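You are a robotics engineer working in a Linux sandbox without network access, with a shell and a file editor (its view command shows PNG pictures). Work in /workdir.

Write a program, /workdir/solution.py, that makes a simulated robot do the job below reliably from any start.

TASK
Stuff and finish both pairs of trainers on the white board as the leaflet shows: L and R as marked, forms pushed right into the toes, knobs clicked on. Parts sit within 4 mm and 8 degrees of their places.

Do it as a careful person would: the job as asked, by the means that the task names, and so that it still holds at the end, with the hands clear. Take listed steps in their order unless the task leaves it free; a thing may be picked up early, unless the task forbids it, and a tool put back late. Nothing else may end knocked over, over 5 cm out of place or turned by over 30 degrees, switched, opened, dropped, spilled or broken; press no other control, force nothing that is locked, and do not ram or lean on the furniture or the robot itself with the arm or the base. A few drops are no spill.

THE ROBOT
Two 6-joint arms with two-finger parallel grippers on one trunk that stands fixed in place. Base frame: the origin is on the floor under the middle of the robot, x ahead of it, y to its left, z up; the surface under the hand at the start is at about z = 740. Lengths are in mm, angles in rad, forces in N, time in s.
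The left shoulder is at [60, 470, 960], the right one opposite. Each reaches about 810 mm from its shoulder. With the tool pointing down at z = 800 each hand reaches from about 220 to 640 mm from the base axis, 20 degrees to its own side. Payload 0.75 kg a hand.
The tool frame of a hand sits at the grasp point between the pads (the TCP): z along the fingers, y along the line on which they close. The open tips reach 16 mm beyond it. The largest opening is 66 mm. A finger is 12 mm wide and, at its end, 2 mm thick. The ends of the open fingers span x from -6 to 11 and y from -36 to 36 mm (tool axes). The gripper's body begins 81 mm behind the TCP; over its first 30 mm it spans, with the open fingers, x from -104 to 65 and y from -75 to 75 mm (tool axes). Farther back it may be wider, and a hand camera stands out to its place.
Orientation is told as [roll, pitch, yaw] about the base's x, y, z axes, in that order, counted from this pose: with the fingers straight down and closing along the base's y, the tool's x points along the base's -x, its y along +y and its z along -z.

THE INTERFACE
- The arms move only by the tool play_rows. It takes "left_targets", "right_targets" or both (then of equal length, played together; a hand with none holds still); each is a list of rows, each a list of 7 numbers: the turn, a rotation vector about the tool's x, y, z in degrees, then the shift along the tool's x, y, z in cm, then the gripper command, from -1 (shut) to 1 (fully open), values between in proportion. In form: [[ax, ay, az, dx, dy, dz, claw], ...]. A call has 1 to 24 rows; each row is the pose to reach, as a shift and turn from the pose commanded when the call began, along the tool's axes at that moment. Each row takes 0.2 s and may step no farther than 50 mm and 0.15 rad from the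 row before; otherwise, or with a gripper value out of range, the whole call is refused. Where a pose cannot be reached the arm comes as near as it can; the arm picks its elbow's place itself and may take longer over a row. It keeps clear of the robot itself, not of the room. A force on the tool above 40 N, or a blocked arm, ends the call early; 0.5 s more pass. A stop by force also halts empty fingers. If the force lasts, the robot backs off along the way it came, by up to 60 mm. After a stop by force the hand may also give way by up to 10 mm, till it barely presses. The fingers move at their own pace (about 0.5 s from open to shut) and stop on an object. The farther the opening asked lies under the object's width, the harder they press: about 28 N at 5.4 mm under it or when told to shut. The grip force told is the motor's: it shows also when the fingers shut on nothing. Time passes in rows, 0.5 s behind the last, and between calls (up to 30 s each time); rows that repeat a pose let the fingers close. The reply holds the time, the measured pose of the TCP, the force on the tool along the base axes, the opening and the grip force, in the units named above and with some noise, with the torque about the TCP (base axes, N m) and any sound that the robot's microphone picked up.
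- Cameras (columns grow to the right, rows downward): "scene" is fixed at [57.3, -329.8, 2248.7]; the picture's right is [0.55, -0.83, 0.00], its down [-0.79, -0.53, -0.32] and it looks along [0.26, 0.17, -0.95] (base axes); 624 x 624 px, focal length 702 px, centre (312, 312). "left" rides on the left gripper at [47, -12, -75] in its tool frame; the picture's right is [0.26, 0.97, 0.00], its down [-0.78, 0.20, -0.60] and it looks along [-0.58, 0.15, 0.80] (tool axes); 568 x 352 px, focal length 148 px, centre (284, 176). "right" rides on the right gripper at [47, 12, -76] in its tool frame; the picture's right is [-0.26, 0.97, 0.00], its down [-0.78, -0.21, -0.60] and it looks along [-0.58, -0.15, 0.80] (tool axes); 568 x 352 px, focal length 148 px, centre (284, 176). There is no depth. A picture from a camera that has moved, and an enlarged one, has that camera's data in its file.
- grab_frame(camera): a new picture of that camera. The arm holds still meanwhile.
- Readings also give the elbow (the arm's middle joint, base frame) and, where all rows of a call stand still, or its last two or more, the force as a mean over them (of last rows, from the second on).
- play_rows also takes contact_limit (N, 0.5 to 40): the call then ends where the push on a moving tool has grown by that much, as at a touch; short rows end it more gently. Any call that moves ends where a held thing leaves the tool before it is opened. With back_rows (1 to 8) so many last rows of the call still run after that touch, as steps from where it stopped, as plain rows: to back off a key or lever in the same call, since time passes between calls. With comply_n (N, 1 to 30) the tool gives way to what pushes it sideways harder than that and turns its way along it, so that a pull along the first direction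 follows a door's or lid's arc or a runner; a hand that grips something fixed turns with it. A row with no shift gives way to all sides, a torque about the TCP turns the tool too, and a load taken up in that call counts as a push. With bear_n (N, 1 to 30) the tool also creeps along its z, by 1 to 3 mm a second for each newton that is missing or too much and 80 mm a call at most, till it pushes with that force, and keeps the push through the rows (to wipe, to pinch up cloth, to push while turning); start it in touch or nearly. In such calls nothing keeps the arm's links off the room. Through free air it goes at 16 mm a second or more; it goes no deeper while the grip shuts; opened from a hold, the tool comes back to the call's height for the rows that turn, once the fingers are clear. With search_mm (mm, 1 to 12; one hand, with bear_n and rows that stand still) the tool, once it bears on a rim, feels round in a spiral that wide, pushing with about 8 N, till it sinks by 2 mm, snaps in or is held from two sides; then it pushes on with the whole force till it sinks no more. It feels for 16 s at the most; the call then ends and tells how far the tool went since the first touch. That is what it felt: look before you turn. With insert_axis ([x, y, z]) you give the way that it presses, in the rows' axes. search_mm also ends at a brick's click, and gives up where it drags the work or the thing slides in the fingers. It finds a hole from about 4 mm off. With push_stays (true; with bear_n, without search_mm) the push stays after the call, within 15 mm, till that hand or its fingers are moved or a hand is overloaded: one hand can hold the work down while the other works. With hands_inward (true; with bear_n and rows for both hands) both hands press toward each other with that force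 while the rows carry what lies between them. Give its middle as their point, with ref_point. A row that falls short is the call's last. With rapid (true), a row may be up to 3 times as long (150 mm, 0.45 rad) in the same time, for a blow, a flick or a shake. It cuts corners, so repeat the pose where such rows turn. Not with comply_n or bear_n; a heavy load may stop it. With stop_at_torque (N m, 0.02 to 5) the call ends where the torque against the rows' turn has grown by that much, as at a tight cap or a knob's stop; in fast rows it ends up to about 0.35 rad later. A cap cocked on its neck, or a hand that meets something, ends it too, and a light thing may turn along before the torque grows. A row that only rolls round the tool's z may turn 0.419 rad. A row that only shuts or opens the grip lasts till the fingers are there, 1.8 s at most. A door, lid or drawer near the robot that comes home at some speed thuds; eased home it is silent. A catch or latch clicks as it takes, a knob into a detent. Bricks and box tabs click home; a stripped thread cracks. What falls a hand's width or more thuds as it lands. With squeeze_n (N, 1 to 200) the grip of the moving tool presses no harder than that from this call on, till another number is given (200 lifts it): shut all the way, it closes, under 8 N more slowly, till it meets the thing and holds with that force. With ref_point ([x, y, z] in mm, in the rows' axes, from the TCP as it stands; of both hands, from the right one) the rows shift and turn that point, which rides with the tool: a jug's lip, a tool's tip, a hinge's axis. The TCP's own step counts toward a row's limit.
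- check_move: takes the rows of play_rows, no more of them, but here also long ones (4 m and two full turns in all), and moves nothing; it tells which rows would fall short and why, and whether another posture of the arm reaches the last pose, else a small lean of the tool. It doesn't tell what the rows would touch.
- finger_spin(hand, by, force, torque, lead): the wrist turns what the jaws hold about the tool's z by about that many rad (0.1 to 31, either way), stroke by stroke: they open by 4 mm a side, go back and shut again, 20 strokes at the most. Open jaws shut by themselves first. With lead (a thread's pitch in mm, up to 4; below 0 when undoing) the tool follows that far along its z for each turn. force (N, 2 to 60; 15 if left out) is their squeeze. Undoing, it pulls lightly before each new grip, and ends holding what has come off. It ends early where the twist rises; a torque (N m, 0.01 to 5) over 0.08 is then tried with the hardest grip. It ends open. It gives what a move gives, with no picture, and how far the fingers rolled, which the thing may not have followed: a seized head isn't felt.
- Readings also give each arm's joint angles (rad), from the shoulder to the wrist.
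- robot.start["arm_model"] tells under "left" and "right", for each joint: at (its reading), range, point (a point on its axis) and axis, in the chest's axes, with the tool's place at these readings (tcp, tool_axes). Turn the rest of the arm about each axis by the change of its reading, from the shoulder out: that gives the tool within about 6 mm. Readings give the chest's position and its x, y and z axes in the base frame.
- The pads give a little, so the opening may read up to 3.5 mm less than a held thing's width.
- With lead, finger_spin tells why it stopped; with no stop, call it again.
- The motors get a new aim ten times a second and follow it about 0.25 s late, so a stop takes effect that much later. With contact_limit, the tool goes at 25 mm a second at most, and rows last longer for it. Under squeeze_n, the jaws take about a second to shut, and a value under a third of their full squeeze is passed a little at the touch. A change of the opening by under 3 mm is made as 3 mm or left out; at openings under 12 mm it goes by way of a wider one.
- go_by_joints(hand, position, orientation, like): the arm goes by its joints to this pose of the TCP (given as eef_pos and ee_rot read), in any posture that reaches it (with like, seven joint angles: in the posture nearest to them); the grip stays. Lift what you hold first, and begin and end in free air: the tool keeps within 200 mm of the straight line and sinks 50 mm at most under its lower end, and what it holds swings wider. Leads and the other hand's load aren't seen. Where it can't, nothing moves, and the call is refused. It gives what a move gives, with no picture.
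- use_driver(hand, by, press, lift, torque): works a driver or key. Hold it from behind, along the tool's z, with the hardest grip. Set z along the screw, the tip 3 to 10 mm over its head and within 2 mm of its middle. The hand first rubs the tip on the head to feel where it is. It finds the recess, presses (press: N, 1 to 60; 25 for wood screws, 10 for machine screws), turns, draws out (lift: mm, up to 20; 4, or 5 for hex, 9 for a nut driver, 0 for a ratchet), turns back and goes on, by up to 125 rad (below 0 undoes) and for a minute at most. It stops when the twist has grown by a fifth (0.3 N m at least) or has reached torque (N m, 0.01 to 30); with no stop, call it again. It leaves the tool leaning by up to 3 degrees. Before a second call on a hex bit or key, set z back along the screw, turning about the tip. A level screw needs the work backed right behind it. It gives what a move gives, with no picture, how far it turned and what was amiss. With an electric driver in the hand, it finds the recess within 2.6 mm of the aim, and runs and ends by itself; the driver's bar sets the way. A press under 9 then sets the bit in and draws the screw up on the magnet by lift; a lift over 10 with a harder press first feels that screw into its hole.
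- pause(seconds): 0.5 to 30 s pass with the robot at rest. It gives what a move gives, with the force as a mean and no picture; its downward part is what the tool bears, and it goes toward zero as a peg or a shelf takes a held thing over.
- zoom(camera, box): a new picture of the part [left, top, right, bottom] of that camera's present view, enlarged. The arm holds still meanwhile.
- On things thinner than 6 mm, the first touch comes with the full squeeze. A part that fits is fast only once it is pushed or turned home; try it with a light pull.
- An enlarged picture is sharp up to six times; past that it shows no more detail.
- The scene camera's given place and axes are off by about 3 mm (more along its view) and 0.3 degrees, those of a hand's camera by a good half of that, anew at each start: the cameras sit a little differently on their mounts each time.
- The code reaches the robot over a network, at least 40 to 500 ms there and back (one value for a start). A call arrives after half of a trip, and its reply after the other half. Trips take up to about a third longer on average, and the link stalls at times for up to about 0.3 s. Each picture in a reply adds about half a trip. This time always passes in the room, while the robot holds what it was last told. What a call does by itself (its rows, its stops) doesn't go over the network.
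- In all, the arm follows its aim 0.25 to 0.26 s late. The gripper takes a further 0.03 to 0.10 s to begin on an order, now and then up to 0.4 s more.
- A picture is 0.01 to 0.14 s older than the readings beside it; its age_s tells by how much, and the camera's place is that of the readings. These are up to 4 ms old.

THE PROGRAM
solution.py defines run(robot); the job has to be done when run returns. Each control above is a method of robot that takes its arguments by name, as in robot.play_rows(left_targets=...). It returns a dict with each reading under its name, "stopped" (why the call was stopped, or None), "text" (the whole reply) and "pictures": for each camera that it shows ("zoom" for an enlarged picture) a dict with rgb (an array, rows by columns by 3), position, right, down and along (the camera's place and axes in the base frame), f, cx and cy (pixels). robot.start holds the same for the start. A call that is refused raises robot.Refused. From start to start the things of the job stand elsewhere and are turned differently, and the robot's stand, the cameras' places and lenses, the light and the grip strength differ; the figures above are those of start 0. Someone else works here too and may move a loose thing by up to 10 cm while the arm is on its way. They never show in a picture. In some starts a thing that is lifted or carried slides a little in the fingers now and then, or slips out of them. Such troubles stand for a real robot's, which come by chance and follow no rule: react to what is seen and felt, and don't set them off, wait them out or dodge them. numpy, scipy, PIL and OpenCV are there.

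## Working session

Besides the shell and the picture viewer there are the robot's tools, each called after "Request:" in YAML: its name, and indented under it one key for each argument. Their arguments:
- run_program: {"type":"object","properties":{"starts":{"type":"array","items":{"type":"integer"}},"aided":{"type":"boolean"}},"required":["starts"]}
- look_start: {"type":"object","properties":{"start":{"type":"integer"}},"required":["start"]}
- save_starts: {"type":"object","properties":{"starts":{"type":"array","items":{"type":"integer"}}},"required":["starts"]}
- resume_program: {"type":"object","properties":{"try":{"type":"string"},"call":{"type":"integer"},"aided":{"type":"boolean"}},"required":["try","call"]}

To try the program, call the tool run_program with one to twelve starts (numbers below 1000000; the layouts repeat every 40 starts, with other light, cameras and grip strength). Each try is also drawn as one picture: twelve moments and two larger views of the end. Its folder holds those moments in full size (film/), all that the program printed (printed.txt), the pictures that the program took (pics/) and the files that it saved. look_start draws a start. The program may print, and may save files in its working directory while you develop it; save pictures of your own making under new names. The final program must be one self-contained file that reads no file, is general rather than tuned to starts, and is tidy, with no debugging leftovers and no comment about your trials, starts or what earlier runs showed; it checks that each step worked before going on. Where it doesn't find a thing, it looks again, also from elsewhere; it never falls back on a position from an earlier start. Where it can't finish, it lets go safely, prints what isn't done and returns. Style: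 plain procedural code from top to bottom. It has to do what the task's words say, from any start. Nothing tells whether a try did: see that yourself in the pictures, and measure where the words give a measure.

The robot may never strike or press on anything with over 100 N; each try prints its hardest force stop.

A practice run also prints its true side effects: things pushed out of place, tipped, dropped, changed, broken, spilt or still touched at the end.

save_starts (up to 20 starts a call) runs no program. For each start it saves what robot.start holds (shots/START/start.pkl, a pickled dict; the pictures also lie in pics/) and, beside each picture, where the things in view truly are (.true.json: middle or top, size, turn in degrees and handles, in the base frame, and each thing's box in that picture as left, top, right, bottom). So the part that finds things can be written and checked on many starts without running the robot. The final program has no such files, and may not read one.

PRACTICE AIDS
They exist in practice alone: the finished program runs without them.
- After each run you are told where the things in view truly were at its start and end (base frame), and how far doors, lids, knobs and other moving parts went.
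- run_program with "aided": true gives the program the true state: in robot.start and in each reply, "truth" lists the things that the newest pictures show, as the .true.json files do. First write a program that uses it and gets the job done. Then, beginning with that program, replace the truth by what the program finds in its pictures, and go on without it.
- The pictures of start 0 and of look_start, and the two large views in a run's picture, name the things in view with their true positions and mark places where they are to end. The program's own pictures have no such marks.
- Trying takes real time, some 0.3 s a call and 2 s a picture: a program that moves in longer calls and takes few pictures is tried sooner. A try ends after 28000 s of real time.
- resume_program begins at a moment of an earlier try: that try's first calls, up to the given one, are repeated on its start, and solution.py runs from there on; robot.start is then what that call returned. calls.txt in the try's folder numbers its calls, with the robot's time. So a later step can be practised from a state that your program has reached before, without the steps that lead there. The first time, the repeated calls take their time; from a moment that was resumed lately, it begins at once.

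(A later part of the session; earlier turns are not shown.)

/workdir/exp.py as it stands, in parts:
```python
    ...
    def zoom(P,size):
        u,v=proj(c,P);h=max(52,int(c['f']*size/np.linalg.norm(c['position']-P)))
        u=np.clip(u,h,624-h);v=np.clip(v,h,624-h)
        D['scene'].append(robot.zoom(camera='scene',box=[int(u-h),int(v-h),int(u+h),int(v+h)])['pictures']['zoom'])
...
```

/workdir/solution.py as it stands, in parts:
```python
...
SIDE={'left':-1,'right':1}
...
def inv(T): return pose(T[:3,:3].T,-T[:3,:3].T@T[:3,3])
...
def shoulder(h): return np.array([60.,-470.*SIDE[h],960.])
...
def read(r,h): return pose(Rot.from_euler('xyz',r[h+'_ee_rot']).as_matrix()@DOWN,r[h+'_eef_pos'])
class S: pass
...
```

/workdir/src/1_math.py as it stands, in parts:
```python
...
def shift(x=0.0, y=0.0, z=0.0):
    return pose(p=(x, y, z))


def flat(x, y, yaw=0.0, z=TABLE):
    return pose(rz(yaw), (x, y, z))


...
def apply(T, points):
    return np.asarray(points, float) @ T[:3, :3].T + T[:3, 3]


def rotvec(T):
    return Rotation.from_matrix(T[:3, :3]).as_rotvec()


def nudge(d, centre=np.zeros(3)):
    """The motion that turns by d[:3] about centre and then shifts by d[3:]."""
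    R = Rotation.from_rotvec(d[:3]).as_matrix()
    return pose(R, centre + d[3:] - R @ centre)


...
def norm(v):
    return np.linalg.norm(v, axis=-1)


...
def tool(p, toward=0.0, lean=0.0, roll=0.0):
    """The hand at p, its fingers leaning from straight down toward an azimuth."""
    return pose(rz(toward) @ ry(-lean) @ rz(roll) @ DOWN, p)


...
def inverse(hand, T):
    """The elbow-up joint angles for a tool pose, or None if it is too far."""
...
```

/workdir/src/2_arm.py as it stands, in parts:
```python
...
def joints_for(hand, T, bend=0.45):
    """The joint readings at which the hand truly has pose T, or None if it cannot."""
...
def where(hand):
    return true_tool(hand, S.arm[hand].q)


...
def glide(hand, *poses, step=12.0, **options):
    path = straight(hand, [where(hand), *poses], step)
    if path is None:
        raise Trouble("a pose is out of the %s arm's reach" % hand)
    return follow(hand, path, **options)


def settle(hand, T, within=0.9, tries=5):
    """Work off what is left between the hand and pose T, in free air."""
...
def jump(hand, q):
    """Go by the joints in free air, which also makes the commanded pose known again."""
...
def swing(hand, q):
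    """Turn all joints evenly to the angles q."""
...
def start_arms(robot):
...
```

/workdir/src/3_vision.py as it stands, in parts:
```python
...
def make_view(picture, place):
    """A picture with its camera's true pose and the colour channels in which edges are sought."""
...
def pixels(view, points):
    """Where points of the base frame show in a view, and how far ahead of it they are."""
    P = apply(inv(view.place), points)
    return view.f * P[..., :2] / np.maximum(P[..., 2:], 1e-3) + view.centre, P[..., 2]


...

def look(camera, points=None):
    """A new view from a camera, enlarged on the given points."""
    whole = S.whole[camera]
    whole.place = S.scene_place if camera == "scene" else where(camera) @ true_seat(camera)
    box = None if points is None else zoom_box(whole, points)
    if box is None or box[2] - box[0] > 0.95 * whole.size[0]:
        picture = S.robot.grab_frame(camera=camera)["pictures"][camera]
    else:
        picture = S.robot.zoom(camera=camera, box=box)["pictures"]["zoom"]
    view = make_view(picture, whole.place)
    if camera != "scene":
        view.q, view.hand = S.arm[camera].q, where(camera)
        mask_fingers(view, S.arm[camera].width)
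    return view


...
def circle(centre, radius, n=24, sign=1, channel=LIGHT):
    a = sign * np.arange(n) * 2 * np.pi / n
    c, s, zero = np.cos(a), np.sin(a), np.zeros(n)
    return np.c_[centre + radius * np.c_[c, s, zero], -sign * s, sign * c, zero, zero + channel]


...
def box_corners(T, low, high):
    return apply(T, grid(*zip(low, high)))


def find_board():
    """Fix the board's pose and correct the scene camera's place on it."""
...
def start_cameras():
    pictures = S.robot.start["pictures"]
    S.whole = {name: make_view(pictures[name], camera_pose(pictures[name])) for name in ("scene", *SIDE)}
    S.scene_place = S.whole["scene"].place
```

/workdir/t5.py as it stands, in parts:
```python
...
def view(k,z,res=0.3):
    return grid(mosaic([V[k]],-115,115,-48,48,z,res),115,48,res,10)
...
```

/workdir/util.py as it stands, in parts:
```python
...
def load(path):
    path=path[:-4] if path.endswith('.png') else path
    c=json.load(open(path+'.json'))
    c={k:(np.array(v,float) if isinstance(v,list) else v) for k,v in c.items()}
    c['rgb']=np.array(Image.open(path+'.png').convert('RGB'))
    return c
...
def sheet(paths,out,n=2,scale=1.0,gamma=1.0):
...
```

View /workdir/w/leaf2.png

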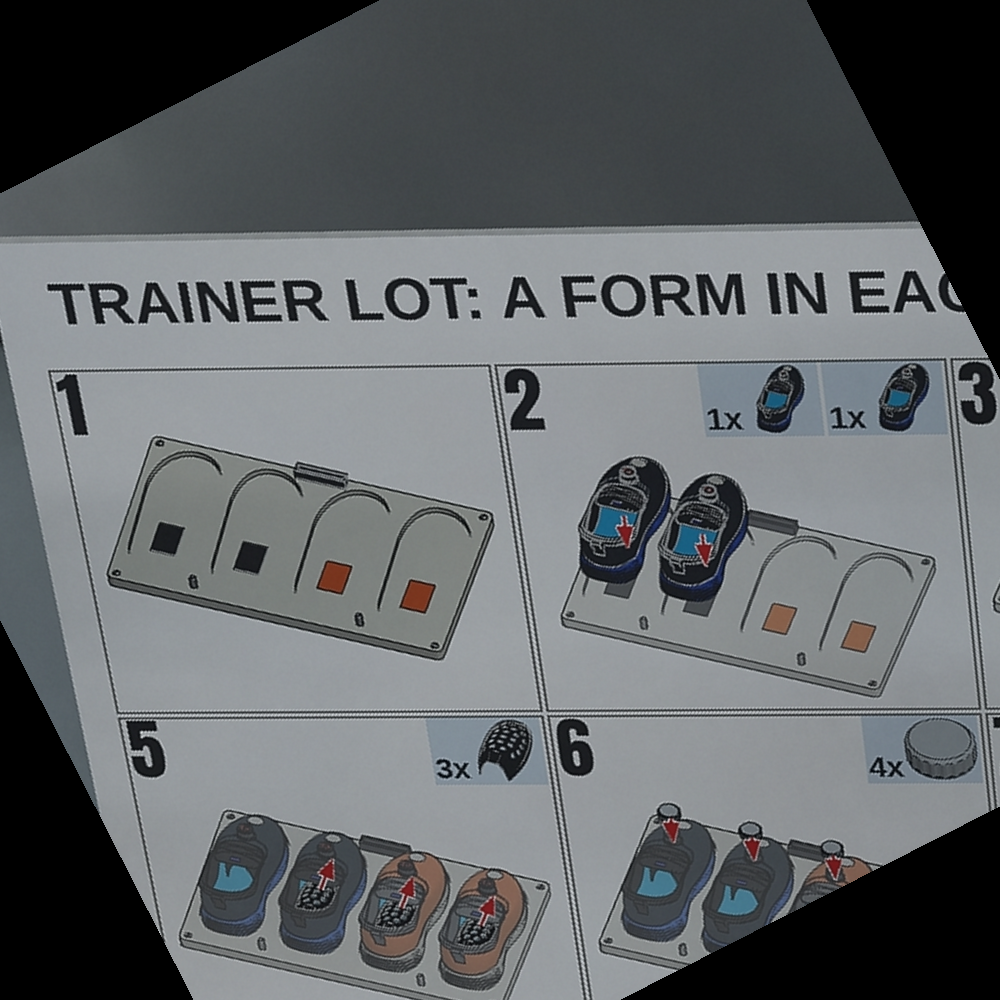

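```bash
cd /workdir && python3 -c "
from util import *
import glob
sheet(sorted(glob.glob('runs/004_start4/pics/0*zoom.png'))[:10],'w/a.png',4,0.6,0.7)
from PIL import Image
for f in ['leaf3','leaf4','leaf5']: print(Image.open('w/'+f+'.png').size)
"; cat t9.py | head -80
```

```text
(1000, 1000)
(1000, 1000)
(1000, 1000)
import pickle
for f in ('1_math','2_arm','3_vision'): exec(open(f'src/{f}.py').read())
np.set_printoptions(precision=2,suppress=True,linewidth=200)
Bs={}
for s in range(0):
    st=pickle.load(open(f'shots/{s}/start.pkl','rb'));p=st['pictures']['scene']
    v=make_view(p,camera_pose(p));B=spot_board(v)
    f=align([v],lambda *_:BOARD,B,[0.004, 0.004, 0.05, 8, 8, 4],(4,3,2,2))
    print(s,B[:2,3],f.pose[:3,3],round(heading(f.pose)/DEG,1),f.met,round(f.share,2));Bs[s]=f.pose[:2,3]

# finger silhouettes
import util
out=pickle.load(open('w/fits.pkl','rb'));views=pickle.load(open('w/views.pkl','rb'));k=0
FV={}
for s,B in ((9,[487.1,-84.8,740]),(4,[487.25,14.45,740])):
    st=pickle.load(open(f'shots/{s}/start.pkl','rb'))
    start_arms(SimpleNamespace(start=st));S.board=flat(*B[:2])
    ims={h:[] for h in SIDE}
    for h,P,r,z,T,n,m in out[s][1]:
        take_readings({**r,'text':''});arm=S.arm[h]
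        q=arm.q;v=make_view(z,true_tool(h,q)@true_seat(h));v.q=q
        ok=sight_board(h,v,0.14 if len(arm.sightings)<1 else 0.05 if len(arm.sightings)<3 else 0)
        seen=arm.sightings[-1][1]
        print(round(norm(seen[:3,3]-v.place[:3,3]),1) if ok else None,end=' ')
        ims[h].append(z['rgb'])
    for h in SIDE:
        e=S.arm[h].errors;print(s,h,e[:6]/DEG,e[6:9]/DEG,e[9:12],e[12:15]/DEG,e[15:],true_seat(h)[:3,3])
        FV[s,h]=({**z,'rgb':np.percentile(ims[h],85,axis=0).astype(np.uint8)},true_seat(h))
pickle.dump(FV,open('w/fingers.pkl','wb'))

ims=[]
for (s,h),(z,seat) in FV.items():
    v=make_view(z,seat)
    for y in (-33,33):
        F=pose(np.array([[1,0,0],[0,0,-1],[0,1,0.]]),[0,y,0])  # plane axes: x, z
        rgb,valid,P=from_above(v,F@shift(5,0,0),(25,22),0.15)
        im=(255*(rgb/255)**0.6).astype(np.uint8)
        ims.append(util.grid(im,30,22,0.15,5))
util.sheet(ims,'w/a.png',4)
```

View /workdir/w/a.png

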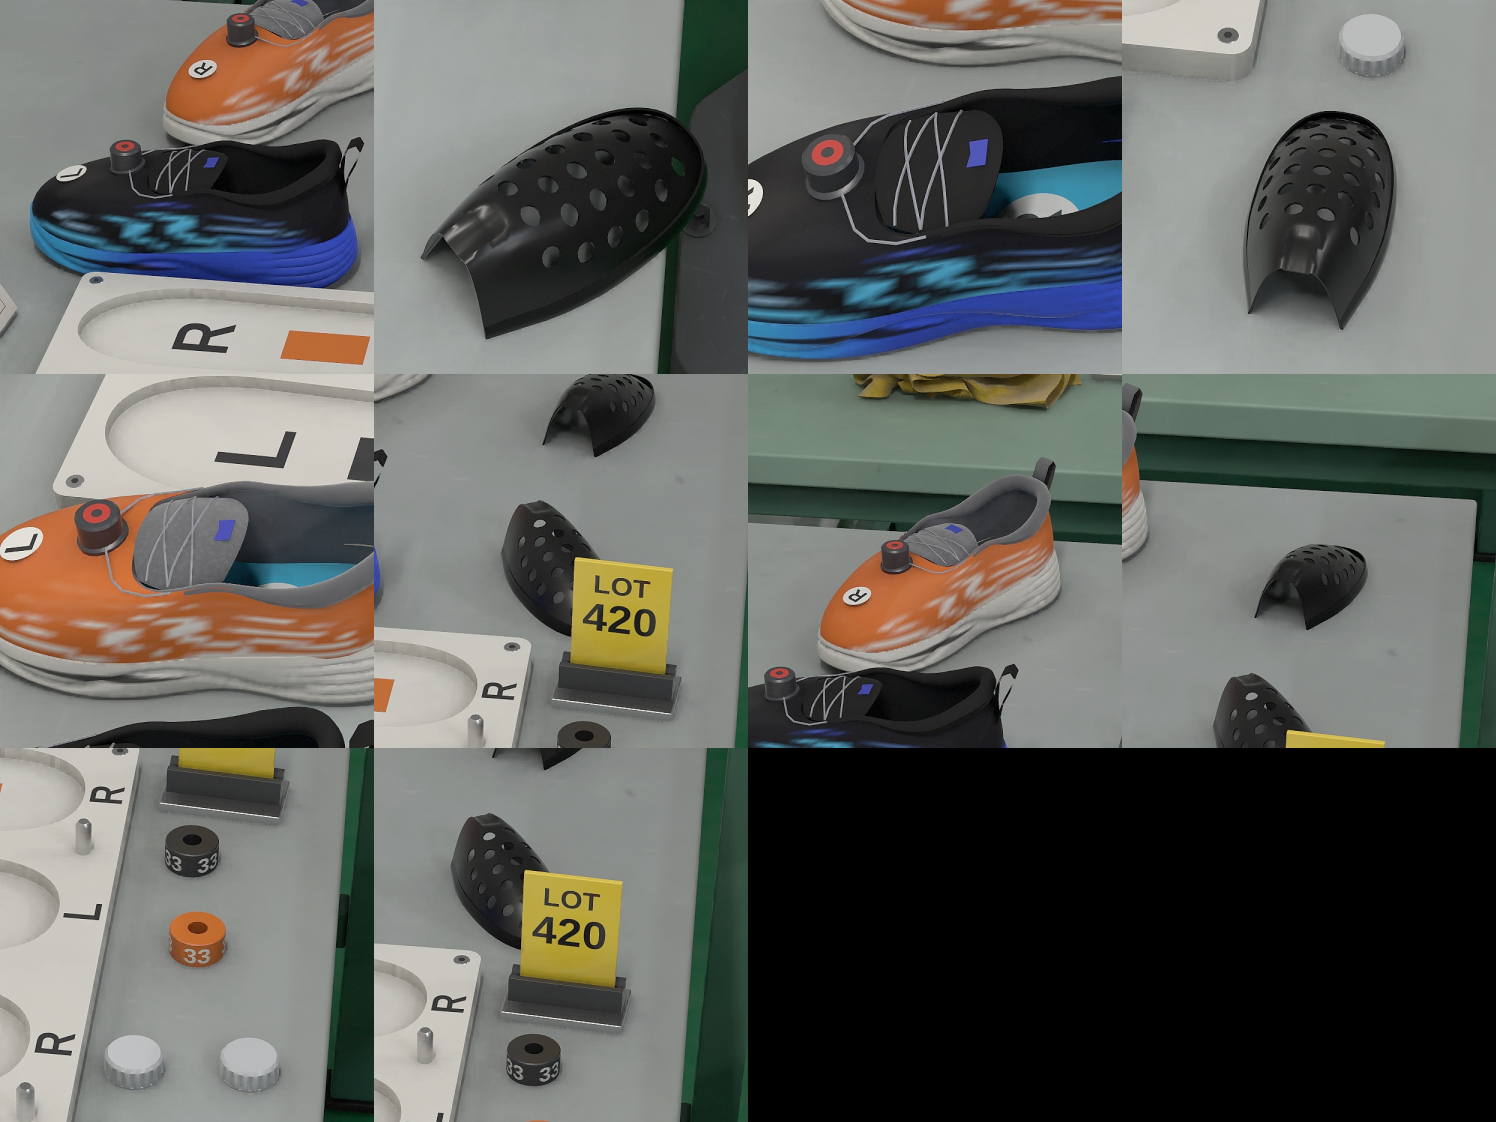

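```bash
cd /workdir && python3 -c "
from util import *
sheet(['w/leaf3.png','w/leaf4.png','w/leaf5.png'],'w/a.png',3,0.62,0.8)
"; python3 - <<'E'
import json,glob,numpy as np,pickle
B=pickle.load(open('/workdir/w/boards.pkl','rb'))
for s in range(20):
    T=json.load(open(glob.glob(f'/workdir/shots/{s}/pics/*scene*.true.json')[0]))['things']
    f=lambda n:' '.join('(%d,%d,%d)'%(t['centre'][0],t['centre'][1],(t['yaw']+90+180)%360-180) for t in T if t['name'].endswith(n))
    g=lambda n:' '.join('(%d,%d)'%(t['centre'][0],t['centre'][1]) for t in T if t['name'].endswith(n))
    print(s,np.round(B[s]).astype(int),'SH',f('trainer'),'| F',f('form'),'| K',g('knob'),'| R',g('ring'),'| C',f('card'))
E
```

```text
0 [492 -28] SH (519,-297,-1) (537,396,-18) (518,232,7) (615,-448,165) | F (325,401,-155) (346,266,-88) (343,-305,87) (412,-503,39) | K (340,165) (315,103) (274,27) (344,-41) | R (330,-93) (291,-39) | C (306,-212,83)
1 [436 -38] SH (491,-329,-2) (460,386,5) (469,241,5) (576,-501,151) | F (285,421,-82) (289,219,101) (315,-292,97) (293,-433,-149) | K (258,135) (244,63) (271,-43) (235,-103) | R (229,-149) (225,-286) | C (268,-203,90)
2 [484  67] SH (509,-208,-2) (622,539,82) (488,319,0) (562,-351,-12) | F (492,503,-148) (324,370,-93) (337,-174,96) (347,-405,-118) | K (334,132) (318,261) (282,179) (276,72) | R (359,-266) (313,-316) | C (323,-18,104)
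3 [584 -31] SH (591,-303,27) (725,436,138) (657,233,169) (675,-515,-169) | F (494,424,-141) (472,287,-63) (407,-296,109) (410,-450,94) | K (422,150) (440,64) (379,20) (431,-21) | R (423,-135) (386,-80) | C (413,-195,85)
4 [484  13] SH (555,-238,-2) (517,418,12) (518,279,4) (535,-459,53) | F (279,430,-136) (322,282,-94) (348,-262,120) (346,-470,-108) | K (339,122) (312,194) (335,60) (283,55) | R (324,-105) (315,-33) | C (312,-163,85)
5 [538  64] SH (595,-205,-4) (555,537,-70) (598,357,2) (526,-325,2) | F (388,520,163) (351,362,82) (390,-206,99) (401,-468,-109) | K (376,238) (337,184) (335,135) (395,102) | R (310,-232) (366,19) | C (351,-101,95)
6 [584  16] SH (584,-252,0) (639,444,-17) (586,282,-3) (609,-479,-30) | F (455,475,71) (420,271,-93) (409,-289,91) (422,-424,70) | K (412,177) (402,128) (429,73) (404,23) | R (398,-86) (433,-30) | C (401,-145,90)
7 [397  77] SH (478,-195,-9) (584,555,155) (561,364,-27) (673,-348,11) | F (348,574,141) (321,329,80) (294,-253,110) (366,-401,-174) | K (392,290) (343,160) (284,146) (345,107) | R (336,-19) (287,23) | C (300,-92,97)
8 [477  17] SH (527,-297,-3) (523,445,-3) (498,274,9) (565,-475,-139) | F (325,417,-46) (314,283,-103) (344,-252,98) (337,-443,90) | K (290,196) (290,143) (332,74) (332,-83) | R (271,72) (262,-80) | C (300,-155,97)
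9 [488 -86] SH (491,-357,170) (560,343,-162) (534,177,-8) (489,-556,-90) | F (369,351,-113) (338,193,-78) (314,-373,95) (349,-532,172) | K (322,91) (286,38) (344,7) (336,-72) | R (339,-186) (283,-181) | C (298,-252,90)
10 [483 119] SH (513,-194,1) (583,594,152) (520,395,-13) (533,-375,-95) | F (369,603,50) (329,383,-97) (325,-134,112) (330,-287,63) | K (329,297) (338,237) (320,180) (307,111) | R (335,59) (263,281) | C (320,-37,84)
11 [438 -40] SH (492,-325,179) (609,369,166) (451,217,-176) (477,-515,131) | F (319,404,105) (281,261,-77) (285,-380,158) (291,-547,109) | K (281,149) (264,78) (291,12) (237,-128) | R (213,32) (283,-45) | C (261,-254,86)
12 [583  63] SH (624,-252,163) (673,539,-99) (691,354,-1) (672,-402,175) | F (473,474,84) (485,340,-106) (411,-201,82) (426,-368,70) | K (413,285) (396,181) (383,101) (440,105) | R (396,-8) (408,47) | C (414,-74,114)
13 [540 115] SH (564,-136,-4) (601,597,-36) (577,393,-15) (618,-348,-108) | F (372,548,61) (365,394,5) (386,-168,87) (461,-306,142) | K (380,315) (364,234) (392,150) (375,36) | R (327,24) (344,90) | C (366,-57,91)
14 [589  22] SH (598,-252,9) (576,479,124) (663,273,-172) (618,-413,22) | F (382,423,144) (448,284,-109) (435,-261,88) (402,-432,86) | K (404,187) (445,117) (412,67) (404,-16) | R (432,-73) (367,-90) | C (418,-153,90)
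15 [544  69] SH (576,-196,18) (609,571,171) (575,387,-133) (706,-337,0) | F (387,459,-56) (365,327,90) (385,-225,115) (404,-417,-99) | K (391,195) (371,74) (321,138) (337,8) | R (358,-51) (395,8) | C (375,-108,85)
16 [589  12] SH (690,-251,-9) (629,483,-51) (587,310,2) (708,-416,19) | F (434,490,-44) (414,316,-108) (435,-254,85) (458,-485,-102) | K (390,210) (444,164) (432,97) (381,24) | R (433,20) (439,-51) | C (407,-115,73)
17 [536  62] SH (558,-209,1) (635,484,-12) (559,309,-3) (539,-414,113) | F (406,506,-37) (359,357,-102) (385,-205,-86) (378,-348,-109) | K (342,242) (365,174) (364,33) (389,85) | R (328,-12) (386,-20) | C (351,-81,83)
18 [585 -41] SH (605,-330,5) (617,422,-97) (587,236,-7) (602,-488,163) | F (409,402,84) (423,249,-94) (409,-315,90) (406,-453,139) | K (424,149) (442,39) (382,77) (388,16) | R (378,-123) (434,-84) | C (426,-186,87)
19 [485 116] SH (537,-195,-6) (539,534,167) (505,377,0) (586,-404,-167) | F (336,536,-104) (316,397,-88) (347,-194,37) (371,-330,-169) | K (335,302) (295,228) (325,179) (331,117) | R (310,12) (344,63) | C (318,-53,90)
```

View /workdir/w/a.png

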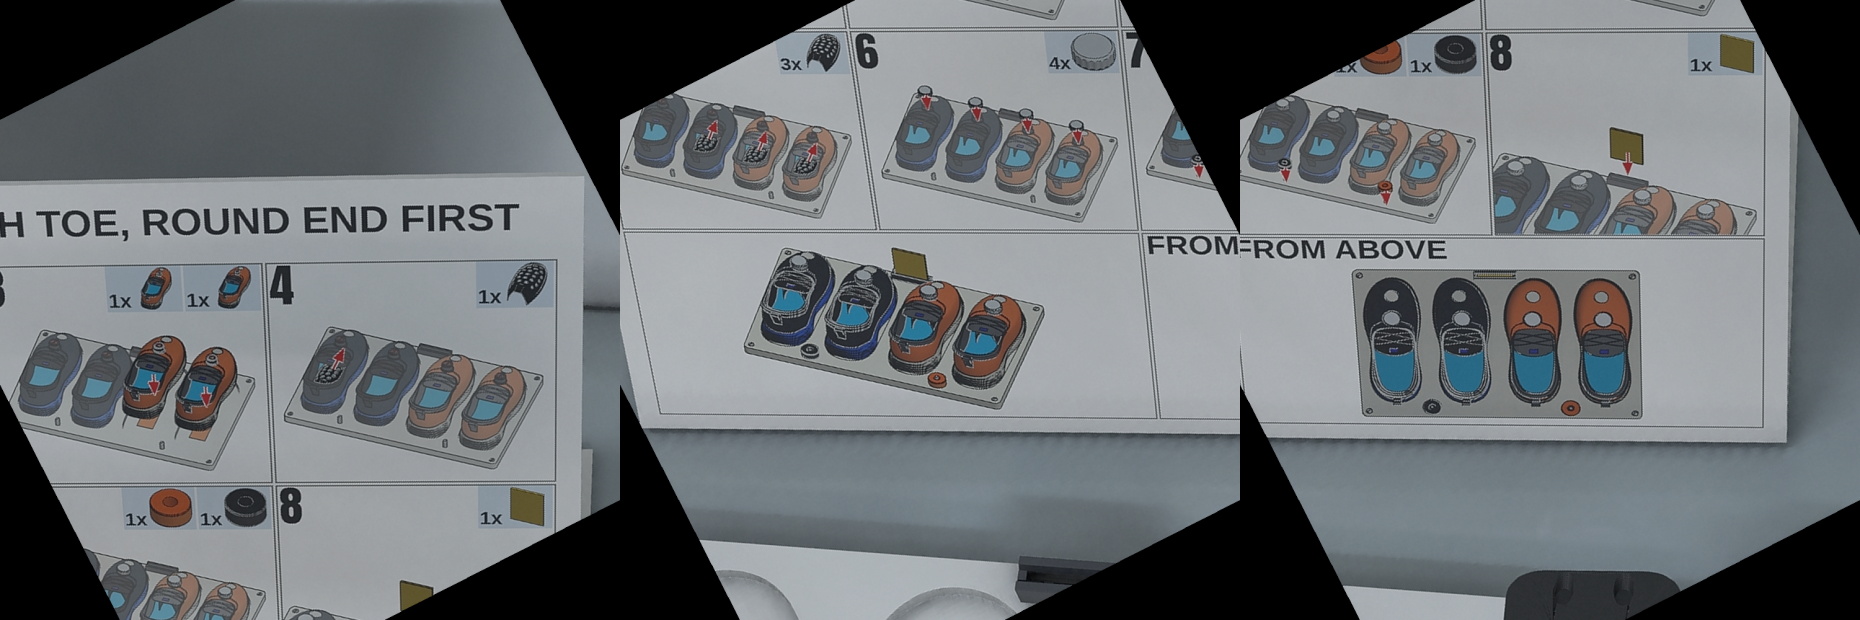

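```bash
cd /workdir && python3 -c "
from util import *
sheet(['start0/pics/000_left.png','start0/pics/000_right.png'],'w/a.png',1,2,0.6)
"; cat runs/006_start4/calls.txt | head -20; cat runs/006_start4/printed.txt | head; sed -n 1,25p lib0.py
```

```text
1 3.6 s go_by_joints
2 6.9 s go_by_joints
3 7.1 s grab_frame
4 7.5 s zoom
5 7.9 s zoom
6 8.3 s zoom
7 8.7 s zoom
8 9.1 s zoom
9 9.5 s zoom
10 9.9 s zoom
11 10.3 s zoom
12 10.7 s zoom
13 14.2 s go_by_joints
14 14.4 s zoom
15 16.7 s go_by_joints
16 17.0 s zoom
17 19.4 s go_by_joints
18 19.6 s zoom
19 22.5 s go_by_joints
20 22.8 s zoom
import numpy as np, cv2, time, pickle
from scipy.spatial.transform import Rotation as Rot
LOG=open('log.txt','w')
def log(*a):
    print(*a,file=LOG); LOG.flush()
np.set_printoptions(precision=2,suppress=True,linewidth=160)
def rx(a): return Rot.from_rotvec([a,0,0]).as_matrix()
def ry(a): return Rot.from_rotvec([0,a,0]).as_matrix()
def rz(a): return Rot.from_rotvec([0,0,a]).as_matrix()
DOWN=np.diag([-1.,1,-1])
SIDE={'left':-1,'right':1}
def pose(R,p):
    T=np.eye(4);T[:3,:3]=R;T[:3,3]=p;return T
def inv(T): return pose(T[:3,:3].T,-T[:3,:3].T@T[:3,3])
def rv(R): return Rot.from_matrix(R[:3,:3]).as_rotvec()
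def shoulder(h): return np.array([60.,-470.*SIDE[h],960.])
def fk(h,q):
    s=SIDE[h];A=rz(s*q[0]);B=A@ry(q[1]);C=B@ry(q[3])
    R=C@rz(s*q[4])@ry(q[5])@rz(s*q[6])
    return pose(R,shoulder(h)+B@[60,0,300]+C@[0,0,300]+R@[0,0,199.8])
LO=np.array([-3.054,-1.815,0,0.035,-3.054,-1.833,-3.054]);HI=np.array([3.054,1.222,0,3.107,3.054,2.199,3.054])
def ik(h,T):
    s=SIDE[h];w=T[:3,3]-199.8*T[:3,2]-shoulder(h);d=np.linalg.norm(w);L=np.hypot(60,300);o=np.arctan2(60,300)
    if d>605 or d<60: return None
    az=np.arctan2(w[1],w[0]);bend=np.arccos((d*d-L*L-9e4)/(600*L))
```

View /workdir/w/a.png

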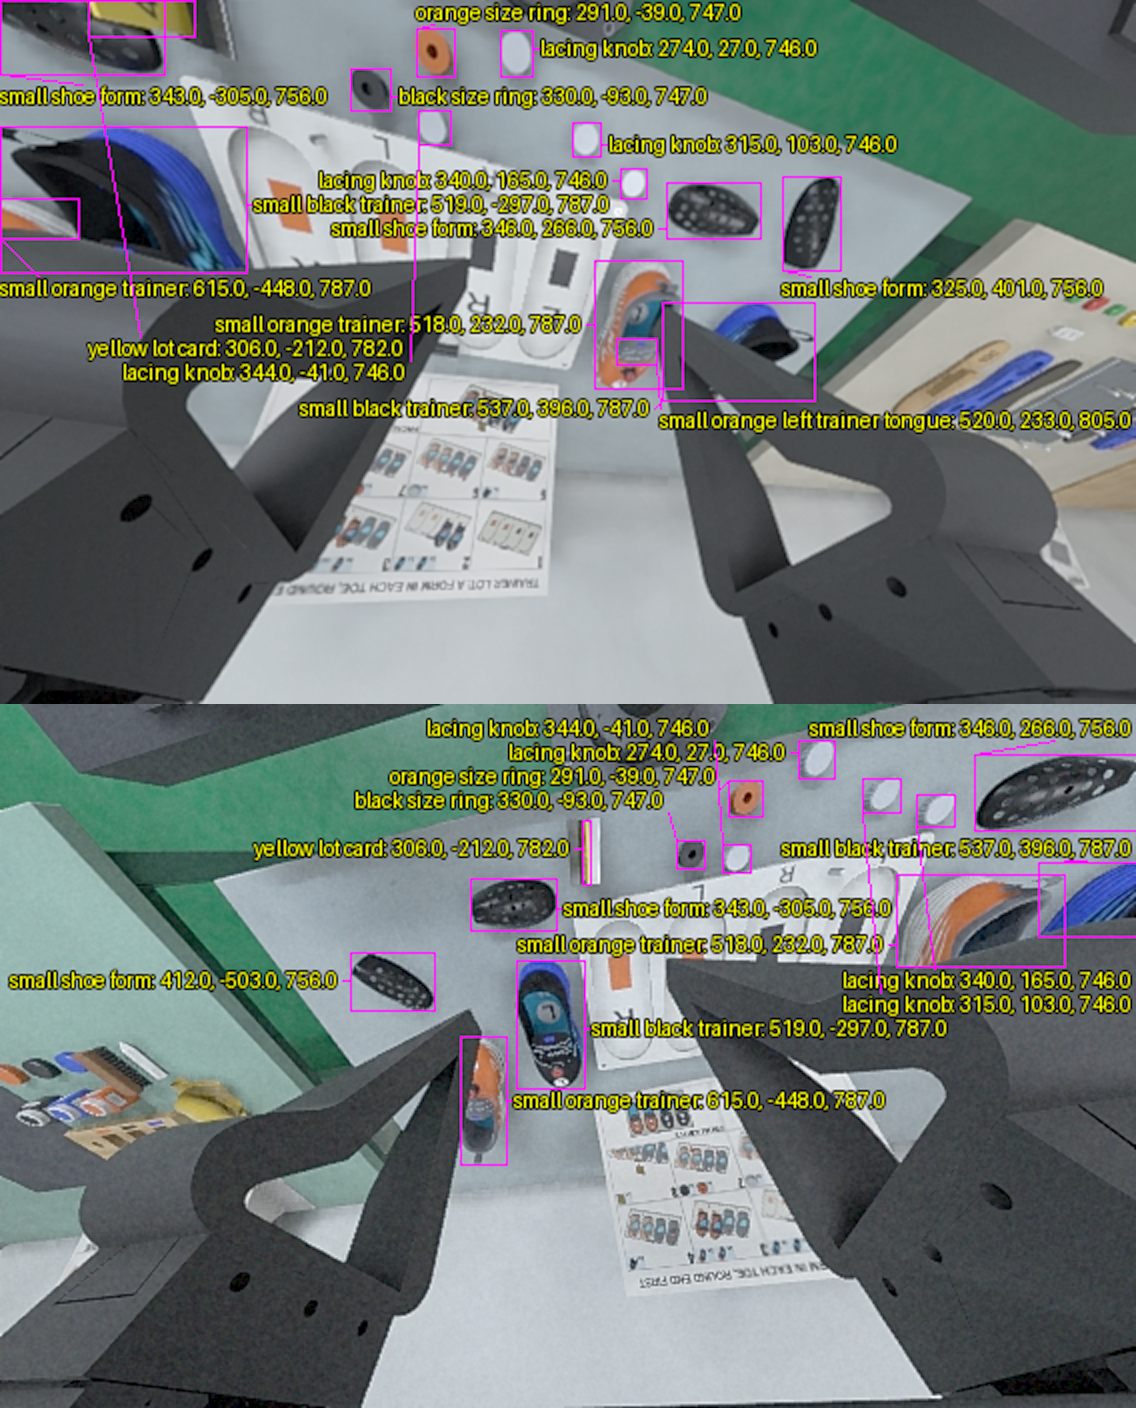

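```bash
cd /workdir && mkdir -p exp && cat > dev_tail.py <<'E'


# ================================================================ DEV ONLY
import pickle, time, traceback, os, glob
np.set_printoptions(precision=2, suppress=True, linewidth=180)
_LOG = open('log.txt', 'w')
def log(*a):
    print('[%d]' % getattr(S.robot, 'n', 0), *a, file=_LOG); _LOG.flush()
def show(T):
    return '(%.1f %.1f %.1f | %s)' % (*T[:3, 3], np.round(Rotation.from_matrix(T[:3, :3]).as_euler('xyz', degrees=True), 1))
def diff(A, B):
    return 'dp %s dr %s' % (np.round(A[:3, 3] - B[:3, 3], 1), np.round(rotvec(A @ inv(B)) / DEG, 1))
class Counter:
    def __init__(self, robot, n=0):
        self.r, self.n, self.start, self.Refused, self.truth, self.clock = robot, n, robot.start, robot.Refused, robot.start.get('truth'), 0
    def __getattr__(self, name):
        f = getattr(self.r, name)
        def call(**k):
            self.n += 1
            out = f(**k)
            if out.get('truth'): self.truth = out['truth']
            self.clock = out.get('clock', self.clock); self.last = out
            return out
        return call
def checkpoint(name):
    d = {k: v for k, v in vars(S).items() if k != 'robot'}
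    pickle.dump((S.robot.n, d), open('ck_%s.pkl' % name, 'wb'))
    log('CHECKPOINT', name, 'call', S.robot.n, 'clock', S.robot.clock)
def restore(robot, path):
    n, d = pickle.load(open(path, 'rb'))
    vars(S).update(d); S.robot = Counter(robot, n)
KEPT = []
def keep(view, tag=''):
    v = {k: x for k, x in vars(view).items() if k not in ('channels', 'rgb')}
    v['rgb'] = view.rgb.astype(np.uint8); v['tag'] = tag; v['call'] = S.robot.n; v['truth'] = S.robot.truth
    pickle.dump(v, open('v%04d_%s.pkl' % (S.robot.n, tag), 'wb'))
    return view
def true_pose(t):
    return flat(*t['centre'][:2], (t['yaw'] + 90) * DEG, t['foot_top_z'][0])
def truths(name):
    return [t for t in S.robot.truth if t['name'].endswith(name)]
def run(robot):
    try:
        experiment(robot)
    except BaseException:
        print(traceback.format_exc(), file=_LOG); _LOG.flush()
        print(traceback.format_exc()[-300:])

E
cat > build.sh <<'E'
#!/bin/bash
# ./build.sh exp/NAME.py -> solution.py (development build);  ./build.sh -> final build
cd /workdir
if [ -n "$1" ]; then cat src/*.py dev_tail.py "$1" > solution.py; else cat src/*.py > solution.py; fi
python3 -m py_compile solution.py && wc -l solution.py
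E
chmod +x build.sh
python3 - <<'E'
s=open('/workdir/src/3_vision.py').read()
s=s.replace('''def look(camera, points=None):''','''FINGER = np.array([[x, y, z] for z, xs, thick in ((17, (-3, 11), 4), (-22, (-11, 23), 12), (-55, (-25, 40), 30))
                   for x in xs for y in (-1, thick)], float)


def hide(view, points):
    """Mark what lies behind the hull of the points as not seen."""
    hull = cv2.convexHull(np.clip(pixels(view, points)[0], -2e4, 2e4).astype(np.int32))
    view.free &= cv2.fillConvexPoly(np.zeros(view.free.shape, np.uint8), hull, 1) == 0


def mask_fingers(view, width):
    for side in (1, -1):
        hide(view, apply(view.hand, (FINGER + [0, width / 2, 0]) * [1, side, 1]))


def look(camera, points=None):''')
open('/workdir/src/3_vision.py','w').write(s)
E
cat > off.py <<'E'
"offline helper: loads the real code"
import pickle,glob,json,sys
import util
for f in sorted(glob.glob('/workdir/src/*.py')): exec(compile(open(f).read(),f,'exec'))
np.set_printoptions(precision=2,suppress=True,linewidth=200)
def getview(path):
    d=pickle.load(open(path,'rb'))
    v=make_view(dict(rgb=d['rgb'],f=d['f'],cx=d['centre'][0]+.5,cy=d['centre'][1]+.5),d['place'])
    for k,x in d.items():
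        if k!='rgb': setattr(v,k,x)
    return v
def views(run,tag='*'): return [getview(p) for p in sorted(glob.glob(f'/workdir/runs/{run}/v*_{tag}.pkl'))]
def img(v,g=0.7,mask=False):
    im=(255*(v.rgb/255)**g).astype(np.uint8)
    if mask: im[~v.free]=im[~v.free]//2+np.array([90,0,0],np.uint8)
    return im
def draw(im,v,P,col=(255,255,0),r=0,k=1):
    uv,d=pixels(v,np.asarray(P)[...,:3].reshape(-1,3))
    for (a,b),z in zip(uv,d):
        if z>5 and abs(a)<3000 and abs(b)<3000: cv2.circle(im,(int(round((a+.5)*k-.5)),int(round((b+.5)*k-.5))),r,col,-1)
    return im
def show(T):
    return '(%.1f %.1f %.1f | %s)' % (*T[:3, 3], np.round(Rotation.from_matrix(T[:3, :3]).as_euler('xyz', degrees=True), 1))
def true_pose(t):
    return flat(*t['centre'][:2], (t['yaw'] + 90) * DEG, t['foot_top_z'][0])
def loadck(run,name):
    n,d=pickle.load(open(f'/workdir/runs/{run}/ck_{name}.pkl','rb'));vars(S).update(d);return n
E
python3 - <<'E'
exec(open('/workdir/off.py').read())
# candidate calibration poses
for B in ((437,-40),(587,-41),(587,119),(487,-85),(487,119)):
  for h in SIDE:
    s=SIDE[h];mid=np.array([*B,755.]);out=[]
    az=np.arctan2(*(mid-shoulder(h))[[1,0]])
    print(B,h,round(az/DEG),round(norm(mid-shoulder(h))))
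E
```

```text
(437, -40) left -54 667
(437, -40) right 49 607
(587, -41) left -44 762
(587, -41) right 39 710
(587, 119) left -34 666
(587, 119) right 48 817
(487, -85) left -52 730
(487, -85) right 42 610
(487, 119) left -39 590
(487, 119) right 54 756
```

```bash
cd /workdir && cat > src/4_survey.py <<'E'


# ---------------------------------------------------------------- getting ready

def bearing(hand, p):
    return np.arctan2(*(np.asarray(p) - shoulder(hand))[1::-1])


def park_angles(hand):
    return inverse(hand, tool([130, -720 * SIDE[hand], 1020], -1.3 * SIDE[hand]))


def within_reach(hand, T, bend=0.6):
    """Joint angles for pose T, drawn toward the shoulder as far as need be."""
    way = bearing(hand, T[:3, 3])
    for back in range(0, 300, 10):
        q = joints_for(hand, shift(-back * np.cos(way), -back * np.sin(way)) @ T, bend)
        if q is not None:
            return q
    return None


def calibrate(hand):
    """Learn the arm's errors by looking at the empty board from several postures."""
    arm = S.arm[hand]
    middle = apply(S.board, [-30, -40 * SIDE[hand], TOP])
    for aside, lean, roll in ((0, 35, 0), (55, 35, -10), (0, 12, 70), (-55, 35, 10), (0, 52, -60), (20, 45, 70), (0, 15, -30)):
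        T = tool(middle, bearing(hand, middle) + aside * DEG, lean * DEG, roll * DEG)
        q = within_reach(hand, T @ shift(z=-165 / np.cos(lean * DEG) ** 0.7))
        if q is not None:
            swing(hand, q)
            view = look(hand, box_corners(S.board, (-130, -205, 0), (130, 205, 20)))
            sight_board(hand, view, (0.14, 0.07, 0.04, 0.03, 0)[min(len(arm.sightings), 4)])
    return len(arm.sightings) >= 4
E
cat > exp/e1.py <<'E'
def experiment(robot):
    start_arms(Counter(robot)); start_cameras()
    for h in SIDE: jump(h, park_angles(h))
    log('board', find_board(), show(S.board))
    keep(look('scene'), 'whole')
    global sight_board
    sb = sight_board
    def sight_board(h, v, span):
        keep(v, 'cal')
        t = time.process_time(); ok = sb(h, v, span)
        log(h, ok, diff(S.arm[h].sightings[-1][1], v.place) if ok else '', '%.1fs' % (time.process_time() - t), S.arm[h].q)
        return ok
    for h in SIDE:
        log(h, calibrate(h)); e = S.arm[h].errors
        log(e[:6] / DEG, e[6:9] / DEG, e[9:12], e[12:15] / DEG, e[15:])
        swing(h, park_angles(h))
    checkpoint('cal')
    rng = np.random.default_rng(0)
    for h in SIDE:
        mid = apply(S.board, [-120, -120 * SIDE[h], 170])
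        T = tool(mid, bearing(h, mid), 35 * DEG)
        swing(h, joints_for(h, T))
        for i in range(8):
            G = nudge(np.r_[rng.normal(0, .08, 3), rng.normal(0, 25 if i < 4 else 4, 3)], mid) @ T if i < 4 else shift(*rng.normal(0, 4, 3)) @ G
            glide(h, G); a = diff(where(h), G); n = S.robot.n
            settle(h, G); log(h, a, '->', S.robot.n - n, diff(where(h), G), S.arm[h].force)
        log(S.arm[h].lead * 1000)
        if h == 'left':
            p = np.array([330, 230, 1000.])
            for k, (to, lean, roll) in enumerate(((0, 70, 0), (0, 70, 90), (0, 70, -90), (0, 70, 160), (-70, 70, 0), (-70, 70, 90), (-70, 70, -90), (0, 0, 0), (0, 0, 90))):
                q = joints_for(h, tool(p, to * DEG, lean * DEG, roll * DEG))
                if q is None: log('no', k); continue
                swing(h, q); G = where(h)
                v = look('scene', box_corners(G, (-90, -70, -190), (70, 70, 20))); v.hand = G; keep(v, 'grip')
                v = look('scene', box_corners(G, (-25, -45, -70), (25, 45, 20))); v.hand = G; keep(v, 'fing')
        swing(h, park_angles(h))
    log(S.robot.clock)
E
./build.sh exp/e1.py
```

```text
709 solution.py
```

Request:
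run_program:
  starts: [0,4,7,12]
  aided: true

```text
start 0: the program ran to its end; ended at 213 s after 137 calls; force stops 0; side effects: none; picture: runs/007_start0/film.png
truly, at the start (base frame, mm): small black trainer middle [519.0, -297.0, 787.0], turned -91.0 degrees; small shoe form middle [325.0, 401.0, 756.0], turned 115.0 degrees; small black trainer middle [537.0, 396.0, 787.0], turned -108.0 degrees; small shoe form middle [346.0, 266.0, 756.0], turned -178.0 degrees; small orange trainer middle [518.0, 232.0, 787.0], turned -83.0 degrees; small shoe form middle [343.0, -305.0, 756.0], turned -3.0 degrees; small orange trainer middle [615.0, -448.0, 787.0], turned 75.0 degrees; small shoe form middle [412.0, -503.0, 756.0], turned -51.0 degrees; black size ring middle [330.0, -93.0, 747.0], turned 17.0 degrees; orange size ring middle [291.0, -39.0, 747.0], turned -9.0 degrees; yellow lot card middle [306.0, -212.0, 782.0], turned -7.0 degrees; lacing knob middle [340.0, 165.0, 746.0], turned -17.0 degrees; lacing knob middle [315.0, 103.0, 746.0], turned -178.0 degrees; lacing knob middle [274.0, 27.0, 746.0], turned -160.0 degrees; lacing knob middle [344.0, -41.0, 746.0], turned 88.0 degrees; small orange left trainer tongue middle [520.0, 233.0, 805.0], turned to 0.0 degrees (shut -40.0, open 75.0)
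truly, at the end (base frame, mm): small black trainer middle [519.0, -297.0, 787.0], turned -91.0 degrees; small shoe form middle [325.0, 401.0, 756.0], turned 115.0 degrees; small black trainer middle [537.0, 396.0, 787.0], turned -108.0 degrees; small shoe form middle [346.0, 266.0, 756.0], turned -178.0 degrees; small orange trainer middle [518.0, 232.0, 787.0], turned -83.0 degrees; small shoe form middle [343.0, -305.0, 756.0], turned -3.0 degrees; small orange trainer middle [615.0, -448.0, 787.0], turned 75.0 degrees; small shoe form middle [412.0, -503.0, 756.0], turned -51.0 degrees; black size ring middle [330.0, -93.0, 747.0], turned 17.0 degrees; orange size ring middle [291.0, -39.0, 747.0], turned -9.0 degrees; yellow lot card middle [306.0, -212.0, 782.0], turned -7.0 degrees; lacing knob middle [340.0, 165.0, 746.0], turned -17.0 degrees; lacing knob middle [315.0, 103.0, 746.0], turned -178.0 degrees; lacing knob middle [274.0, 27.0, 746.0], turned -160.0 degrees; lacing knob middle [344.0, -41.0, 746.0], turned 88.0 degrees
truly, parts that move: small orange left trainer tongue turns from -40 (shut) to 75 (open) degrees: 0 at the start, 0 to 0 on the way, 0 at the end; small black left trainer tongue turns from -40 (shut) to 75 (open) degrees: 0 at the start, 0 to 0 on the way, 0 at the end

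start 4: the program ran to its end; ended at 125 s after 50 calls; force stops 0; side effects: none; picture: runs/007_start4/film.png
truly, at the start (base frame, mm): small black trainer middle [555.0, -238.0, 787.0], turned -92.0 degrees; small shoe form middle [279.0, 430.0, 756.0], turned 134.0 degrees; small black trainer middle [517.0, 418.0, 787.0], turned -78.0 degrees; small shoe form middle [322.0, 282.0, 756.0], turned 176.0 degrees; small orange trainer middle [518.0, 279.0, 787.0], turned -86.0 degrees; small shoe form middle [348.0, -262.0, 756.0], turned 30.0 degrees; small orange trainer middle [535.0, -459.0, 787.0], turned -37.0 degrees; small shoe form middle [346.0, -470.0, 756.0], turned 162.0 degrees; black size ring middle [324.0, -105.0, 747.0], turned 1.0 degrees; orange size ring middle [315.0, -33.0, 747.0], turned 50.0 degrees; yellow lot card middle [312.0, -163.0, 782.0], turned -5.0 degrees; lacing knob middle [339.0, 122.0, 746.0], turned -93.0 degrees; lacing knob middle [312.0, 194.0, 746.0], turned 67.0 degrees; lacing knob middle [335.0, 60.0, 746.0], turned 130.0 degrees; lacing knob middle [283.0, 55.0, 746.0], turned -167.0 degrees; card stand middle [312.0, -163.0, 749.0], turned -5.0 degrees
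truly, at the end (base frame, mm): small black trainer middle [555.0, -238.0, 787.0], turned -92.0 degrees; small shoe form middle [279.0, 430.0, 756.0], turned 134.0 degrees; small black trainer middle [517.0, 418.0, 787.0], turned -78.0 degrees; small shoe form middle [322.0, 282.0, 756.0], turned 176.0 degrees; small orange trainer middle [518.0, 279.0, 787.0], turned -86.0 degrees; small shoe form middle [348.0, -262.0, 756.0], turned 30.0 degrees; small orange trainer middle [535.0, -459.0, 787.0], turned -37.0 degrees; small shoe form middle [346.0, -470.0, 756.0], turned 162.0 degrees; black size ring middle [324.0, -105.0, 747.0], turned 1.0 degrees; orange size ring middle [315.0, -33.0, 747.0], turned 50.0 degrees; yellow lot card middle [312.0, -163.0, 782.0], turned -5.0 degrees; lacing knob middle [339.0, 122.0, 746.0], turned -93.0 degrees; lacing knob middle [312.0, 194.0, 746.0], turned 67.0 degrees; lacing knob middle [335.0, 60.0, 746.0], turned 130.0 degrees; lacing knob middle [283.0, 55.0, 746.0], turned -167.0 degrees; small orange left trainer tongue middle [520.0, 280.0, 805.0], turned to 0.0 degrees (shut -40.0, open 75.0)
truly, parts that move: small orange left trainer tongue turns from -40 (shut) to 75 (open) degrees: 0 at the start, 0 to 0 on the way, 0 at the end; small black left trainer tongue turns from -40 (shut) to 75 (open) degrees: 0 at the start, 0 to 0 on the way, 0 at the end
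   ~~~~~~~~~~^^^^^^^
  File "solution.py", line 697, in experiment
    glide(h, G); a = diff(where(h), G); n = S.robot.n
    ~~~~~^^^^^^
  File "solution.py", line 261, in glide
    raise Trouble("a pose is out of the %s arm's reach" % hand)
<run_path>.Trouble: a pose is out of the left arm's reach

start 7: the program ran to its end; ended at 94 s after 46 calls; force stops 0; side effects: none; picture: runs/007_start7/film.png
truly, at the start (base frame, mm): small black trainer middle [478.0, -195.0, 787.0], turned -99.0 degrees; small shoe form middle [348.0, 574.0, 756.0], turned 51.0 degrees; small black trainer middle [584.0, 555.0, 787.0], turned 65.0 degrees; small shoe form middle [321.0, 329.0, 756.0], turned -10.0 degrees; small orange trainer middle [561.0, 364.0, 787.0], turned -117.0 degrees; small shoe form middle [294.0, -253.0, 756.0], turned 20.0 degrees; small orange trainer middle [673.0, -348.0, 787.0], turned -79.0 degrees; small shoe form middle [366.0, -401.0, 756.0], turned 96.0 degrees; black size ring middle [336.0, -19.0, 747.0], turned -1.0 degrees; orange size ring middle [287.0, 23.0, 747.0], turned 170.0 degrees; yellow lot card middle [300.0, -92.0, 782.0], turned 7.0 degrees; lacing knob middle [392.0, 290.0, 746.0], turned -94.0 degrees; lacing knob middle [343.0, 160.0, 746.0], turned 144.0 degrees; lacing knob middle [284.0, 146.0, 746.0], turned 138.0 degrees; lacing knob middle [345.0, 107.0, 746.0], turned -162.0 degrees; small black left trainer tongue middle [480.0, -195.0, 805.0], turned to 0.0 degrees (shut -40.0, open 75.0)
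truly, at the end (base frame, mm): small black trainer middle [478.0, -195.0, 787.0], turned -99.0 degrees; small shoe form middle [348.0, 574.0, 756.0], turned 51.0 degrees; small black trainer middle [584.0, 555.0, 787.0], turned 65.0 degrees; small shoe form middle [321.0, 329.0, 756.0], turned -10.0 degrees; small orange trainer middle [561.0, 364.0, 787.0], turned -117.0 degrees; small shoe form middle [294.0, -253.0, 756.0], turned 20.0 degrees; small orange trainer middle [673.0, -348.0, 787.0], turned -79.0 degrees; small shoe form middle [366.0, -401.0, 756.0], turned 96.0 degrees; black size ring middle [336.0, -19.0, 747.0], turned -1.0 degrees; orange size ring middle [287.0, 23.0, 747.0], turned 170.0 degrees; yellow lot card middle [300.0, -92.0, 782.0], turned 7.0 degrees; lacing knob middle [392.0, 290.0, 746.0], turned -94.0 degrees; lacing knob middle [343.0, 160.0, 746.0], turned 144.0 degrees; lacing knob middle [284.0, 146.0, 746.0], turned 138.0 degrees; lacing knob middle [345.0, 107.0, 746.0], turned -162.0 degrees
truly, parts that move: small black left trainer tongue turns from -40 (shut) to 75 (open) degrees: 0 at the start, 0 to 0 on the way, 0 at the end; small orange left trainer tongue turns from -40 (shut) to 75 (open) degrees: 0 at the start, 0 to 0 on the way, 0 at the end; small black right trainer tongue turns from -40 (shut) to 75 (open) degrees: 0 at the start, 0 to 0 on the way, 0 at the end
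   ~~~~~~~~~~^^^^^^^
  File "solution.py", line 697, in experiment
    glide(h, G); a = diff(where(h), G); n = S.robot.n
    ~~~~~^^^^^^
  File "solution.py", line 261, in glide
    raise Trouble("a pose is out of the %s arm's reach" % hand)
<run_path>.Trouble: a pose is out of the left arm's reach

start 12: the program ran to its end; ended at 247 s after 149 calls; force stops 0; side effects: none; picture: runs/007_start12/film.png
truly, at the start (base frame, mm): small black trainer middle [624.0, -252.0, 787.0], turned 73.0 degrees; small shoe form middle [473.0, 474.0, 756.0], turned -6.0 degrees; small black trainer middle [673.0, 539.0, 787.0], turned 171.0 degrees; small shoe form middle [485.0, 340.0, 756.0], turned 164.0 degrees; small orange trainer middle [691.0, 354.0, 787.0], turned -91.0 degrees; small shoe form middle [411.0, -201.0, 756.0], turned -8.0 degrees; small orange trainer middle [672.0, -402.0, 787.0], turned 85.0 degrees; small shoe form middle [426.0, -368.0, 756.0], turned -20.0 degrees; black size ring middle [396.0, -8.0, 747.0], turned 170.0 degrees; orange size ring middle [408.0, 47.0, 747.0], turned 18.0 degrees; yellow lot card middle [414.0, -74.0, 782.0], turned 24.0 degrees; lacing knob middle [413.0, 285.0, 746.0], turned -83.0 degrees; lacing knob middle [396.0, 181.0, 746.0], turned 112.0 degrees; lacing knob middle [383.0, 101.0, 746.0], turned -58.0 degrees; lacing knob middle [440.0, 105.0, 746.0], turned 22.0 degrees; card stand middle [414.0, -74.0, 749.0], turned 24.0 degrees
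truly, at the end (base frame, mm): small black trainer middle [624.0, -252.0, 787.0], turned 73.0 degrees; small shoe form middle [473.0, 474.0, 756.0], turned -6.0 degrees; small black trainer middle [673.0, 539.0, 787.0], turned 171.0 degrees; small shoe form middle [485.0, 340.0, 756.0], turned 164.0 degrees; small orange trainer middle [691.0, 354.0, 787.0], turned -91.0 degrees; small shoe form middle [411.0, -201.0, 756.0], turned -8.0 degrees; small orange trainer middle [672.0, -402.0, 787.0], turned 85.0 degrees; small shoe form middle [426.0, -368.0, 756.0], turned -20.0 degrees; black size ring middle [396.0, -8.0, 747.0], turned 170.0 degrees; orange size ring middle [408.0, 47.0, 747.0], turned 18.0 degrees; yellow lot card middle [414.0, -74.0, 782.0], turned 24.0 degrees; lacing knob middle [413.0, 285.0, 746.0], turned -83.0 degrees; lacing knob middle [396.0, 181.0, 746.0], turned 112.0 degrees; lacing knob middle [383.0, 101.0, 746.0], turned -58.0 degrees; lacing knob middle [440.0, 105.0, 746.0], turned 22.0 degrees
truly, parts that move: small orange left trainer tongue turns from -40 (shut) to 75 (open) degrees: 0 at the start, 0 to 0 on the way, 0 at the end; small black left trainer tongue turns from -40 (shut) to 75 (open) degrees: 0 at the start, 0 to 0 on the way, 0 at the end
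```

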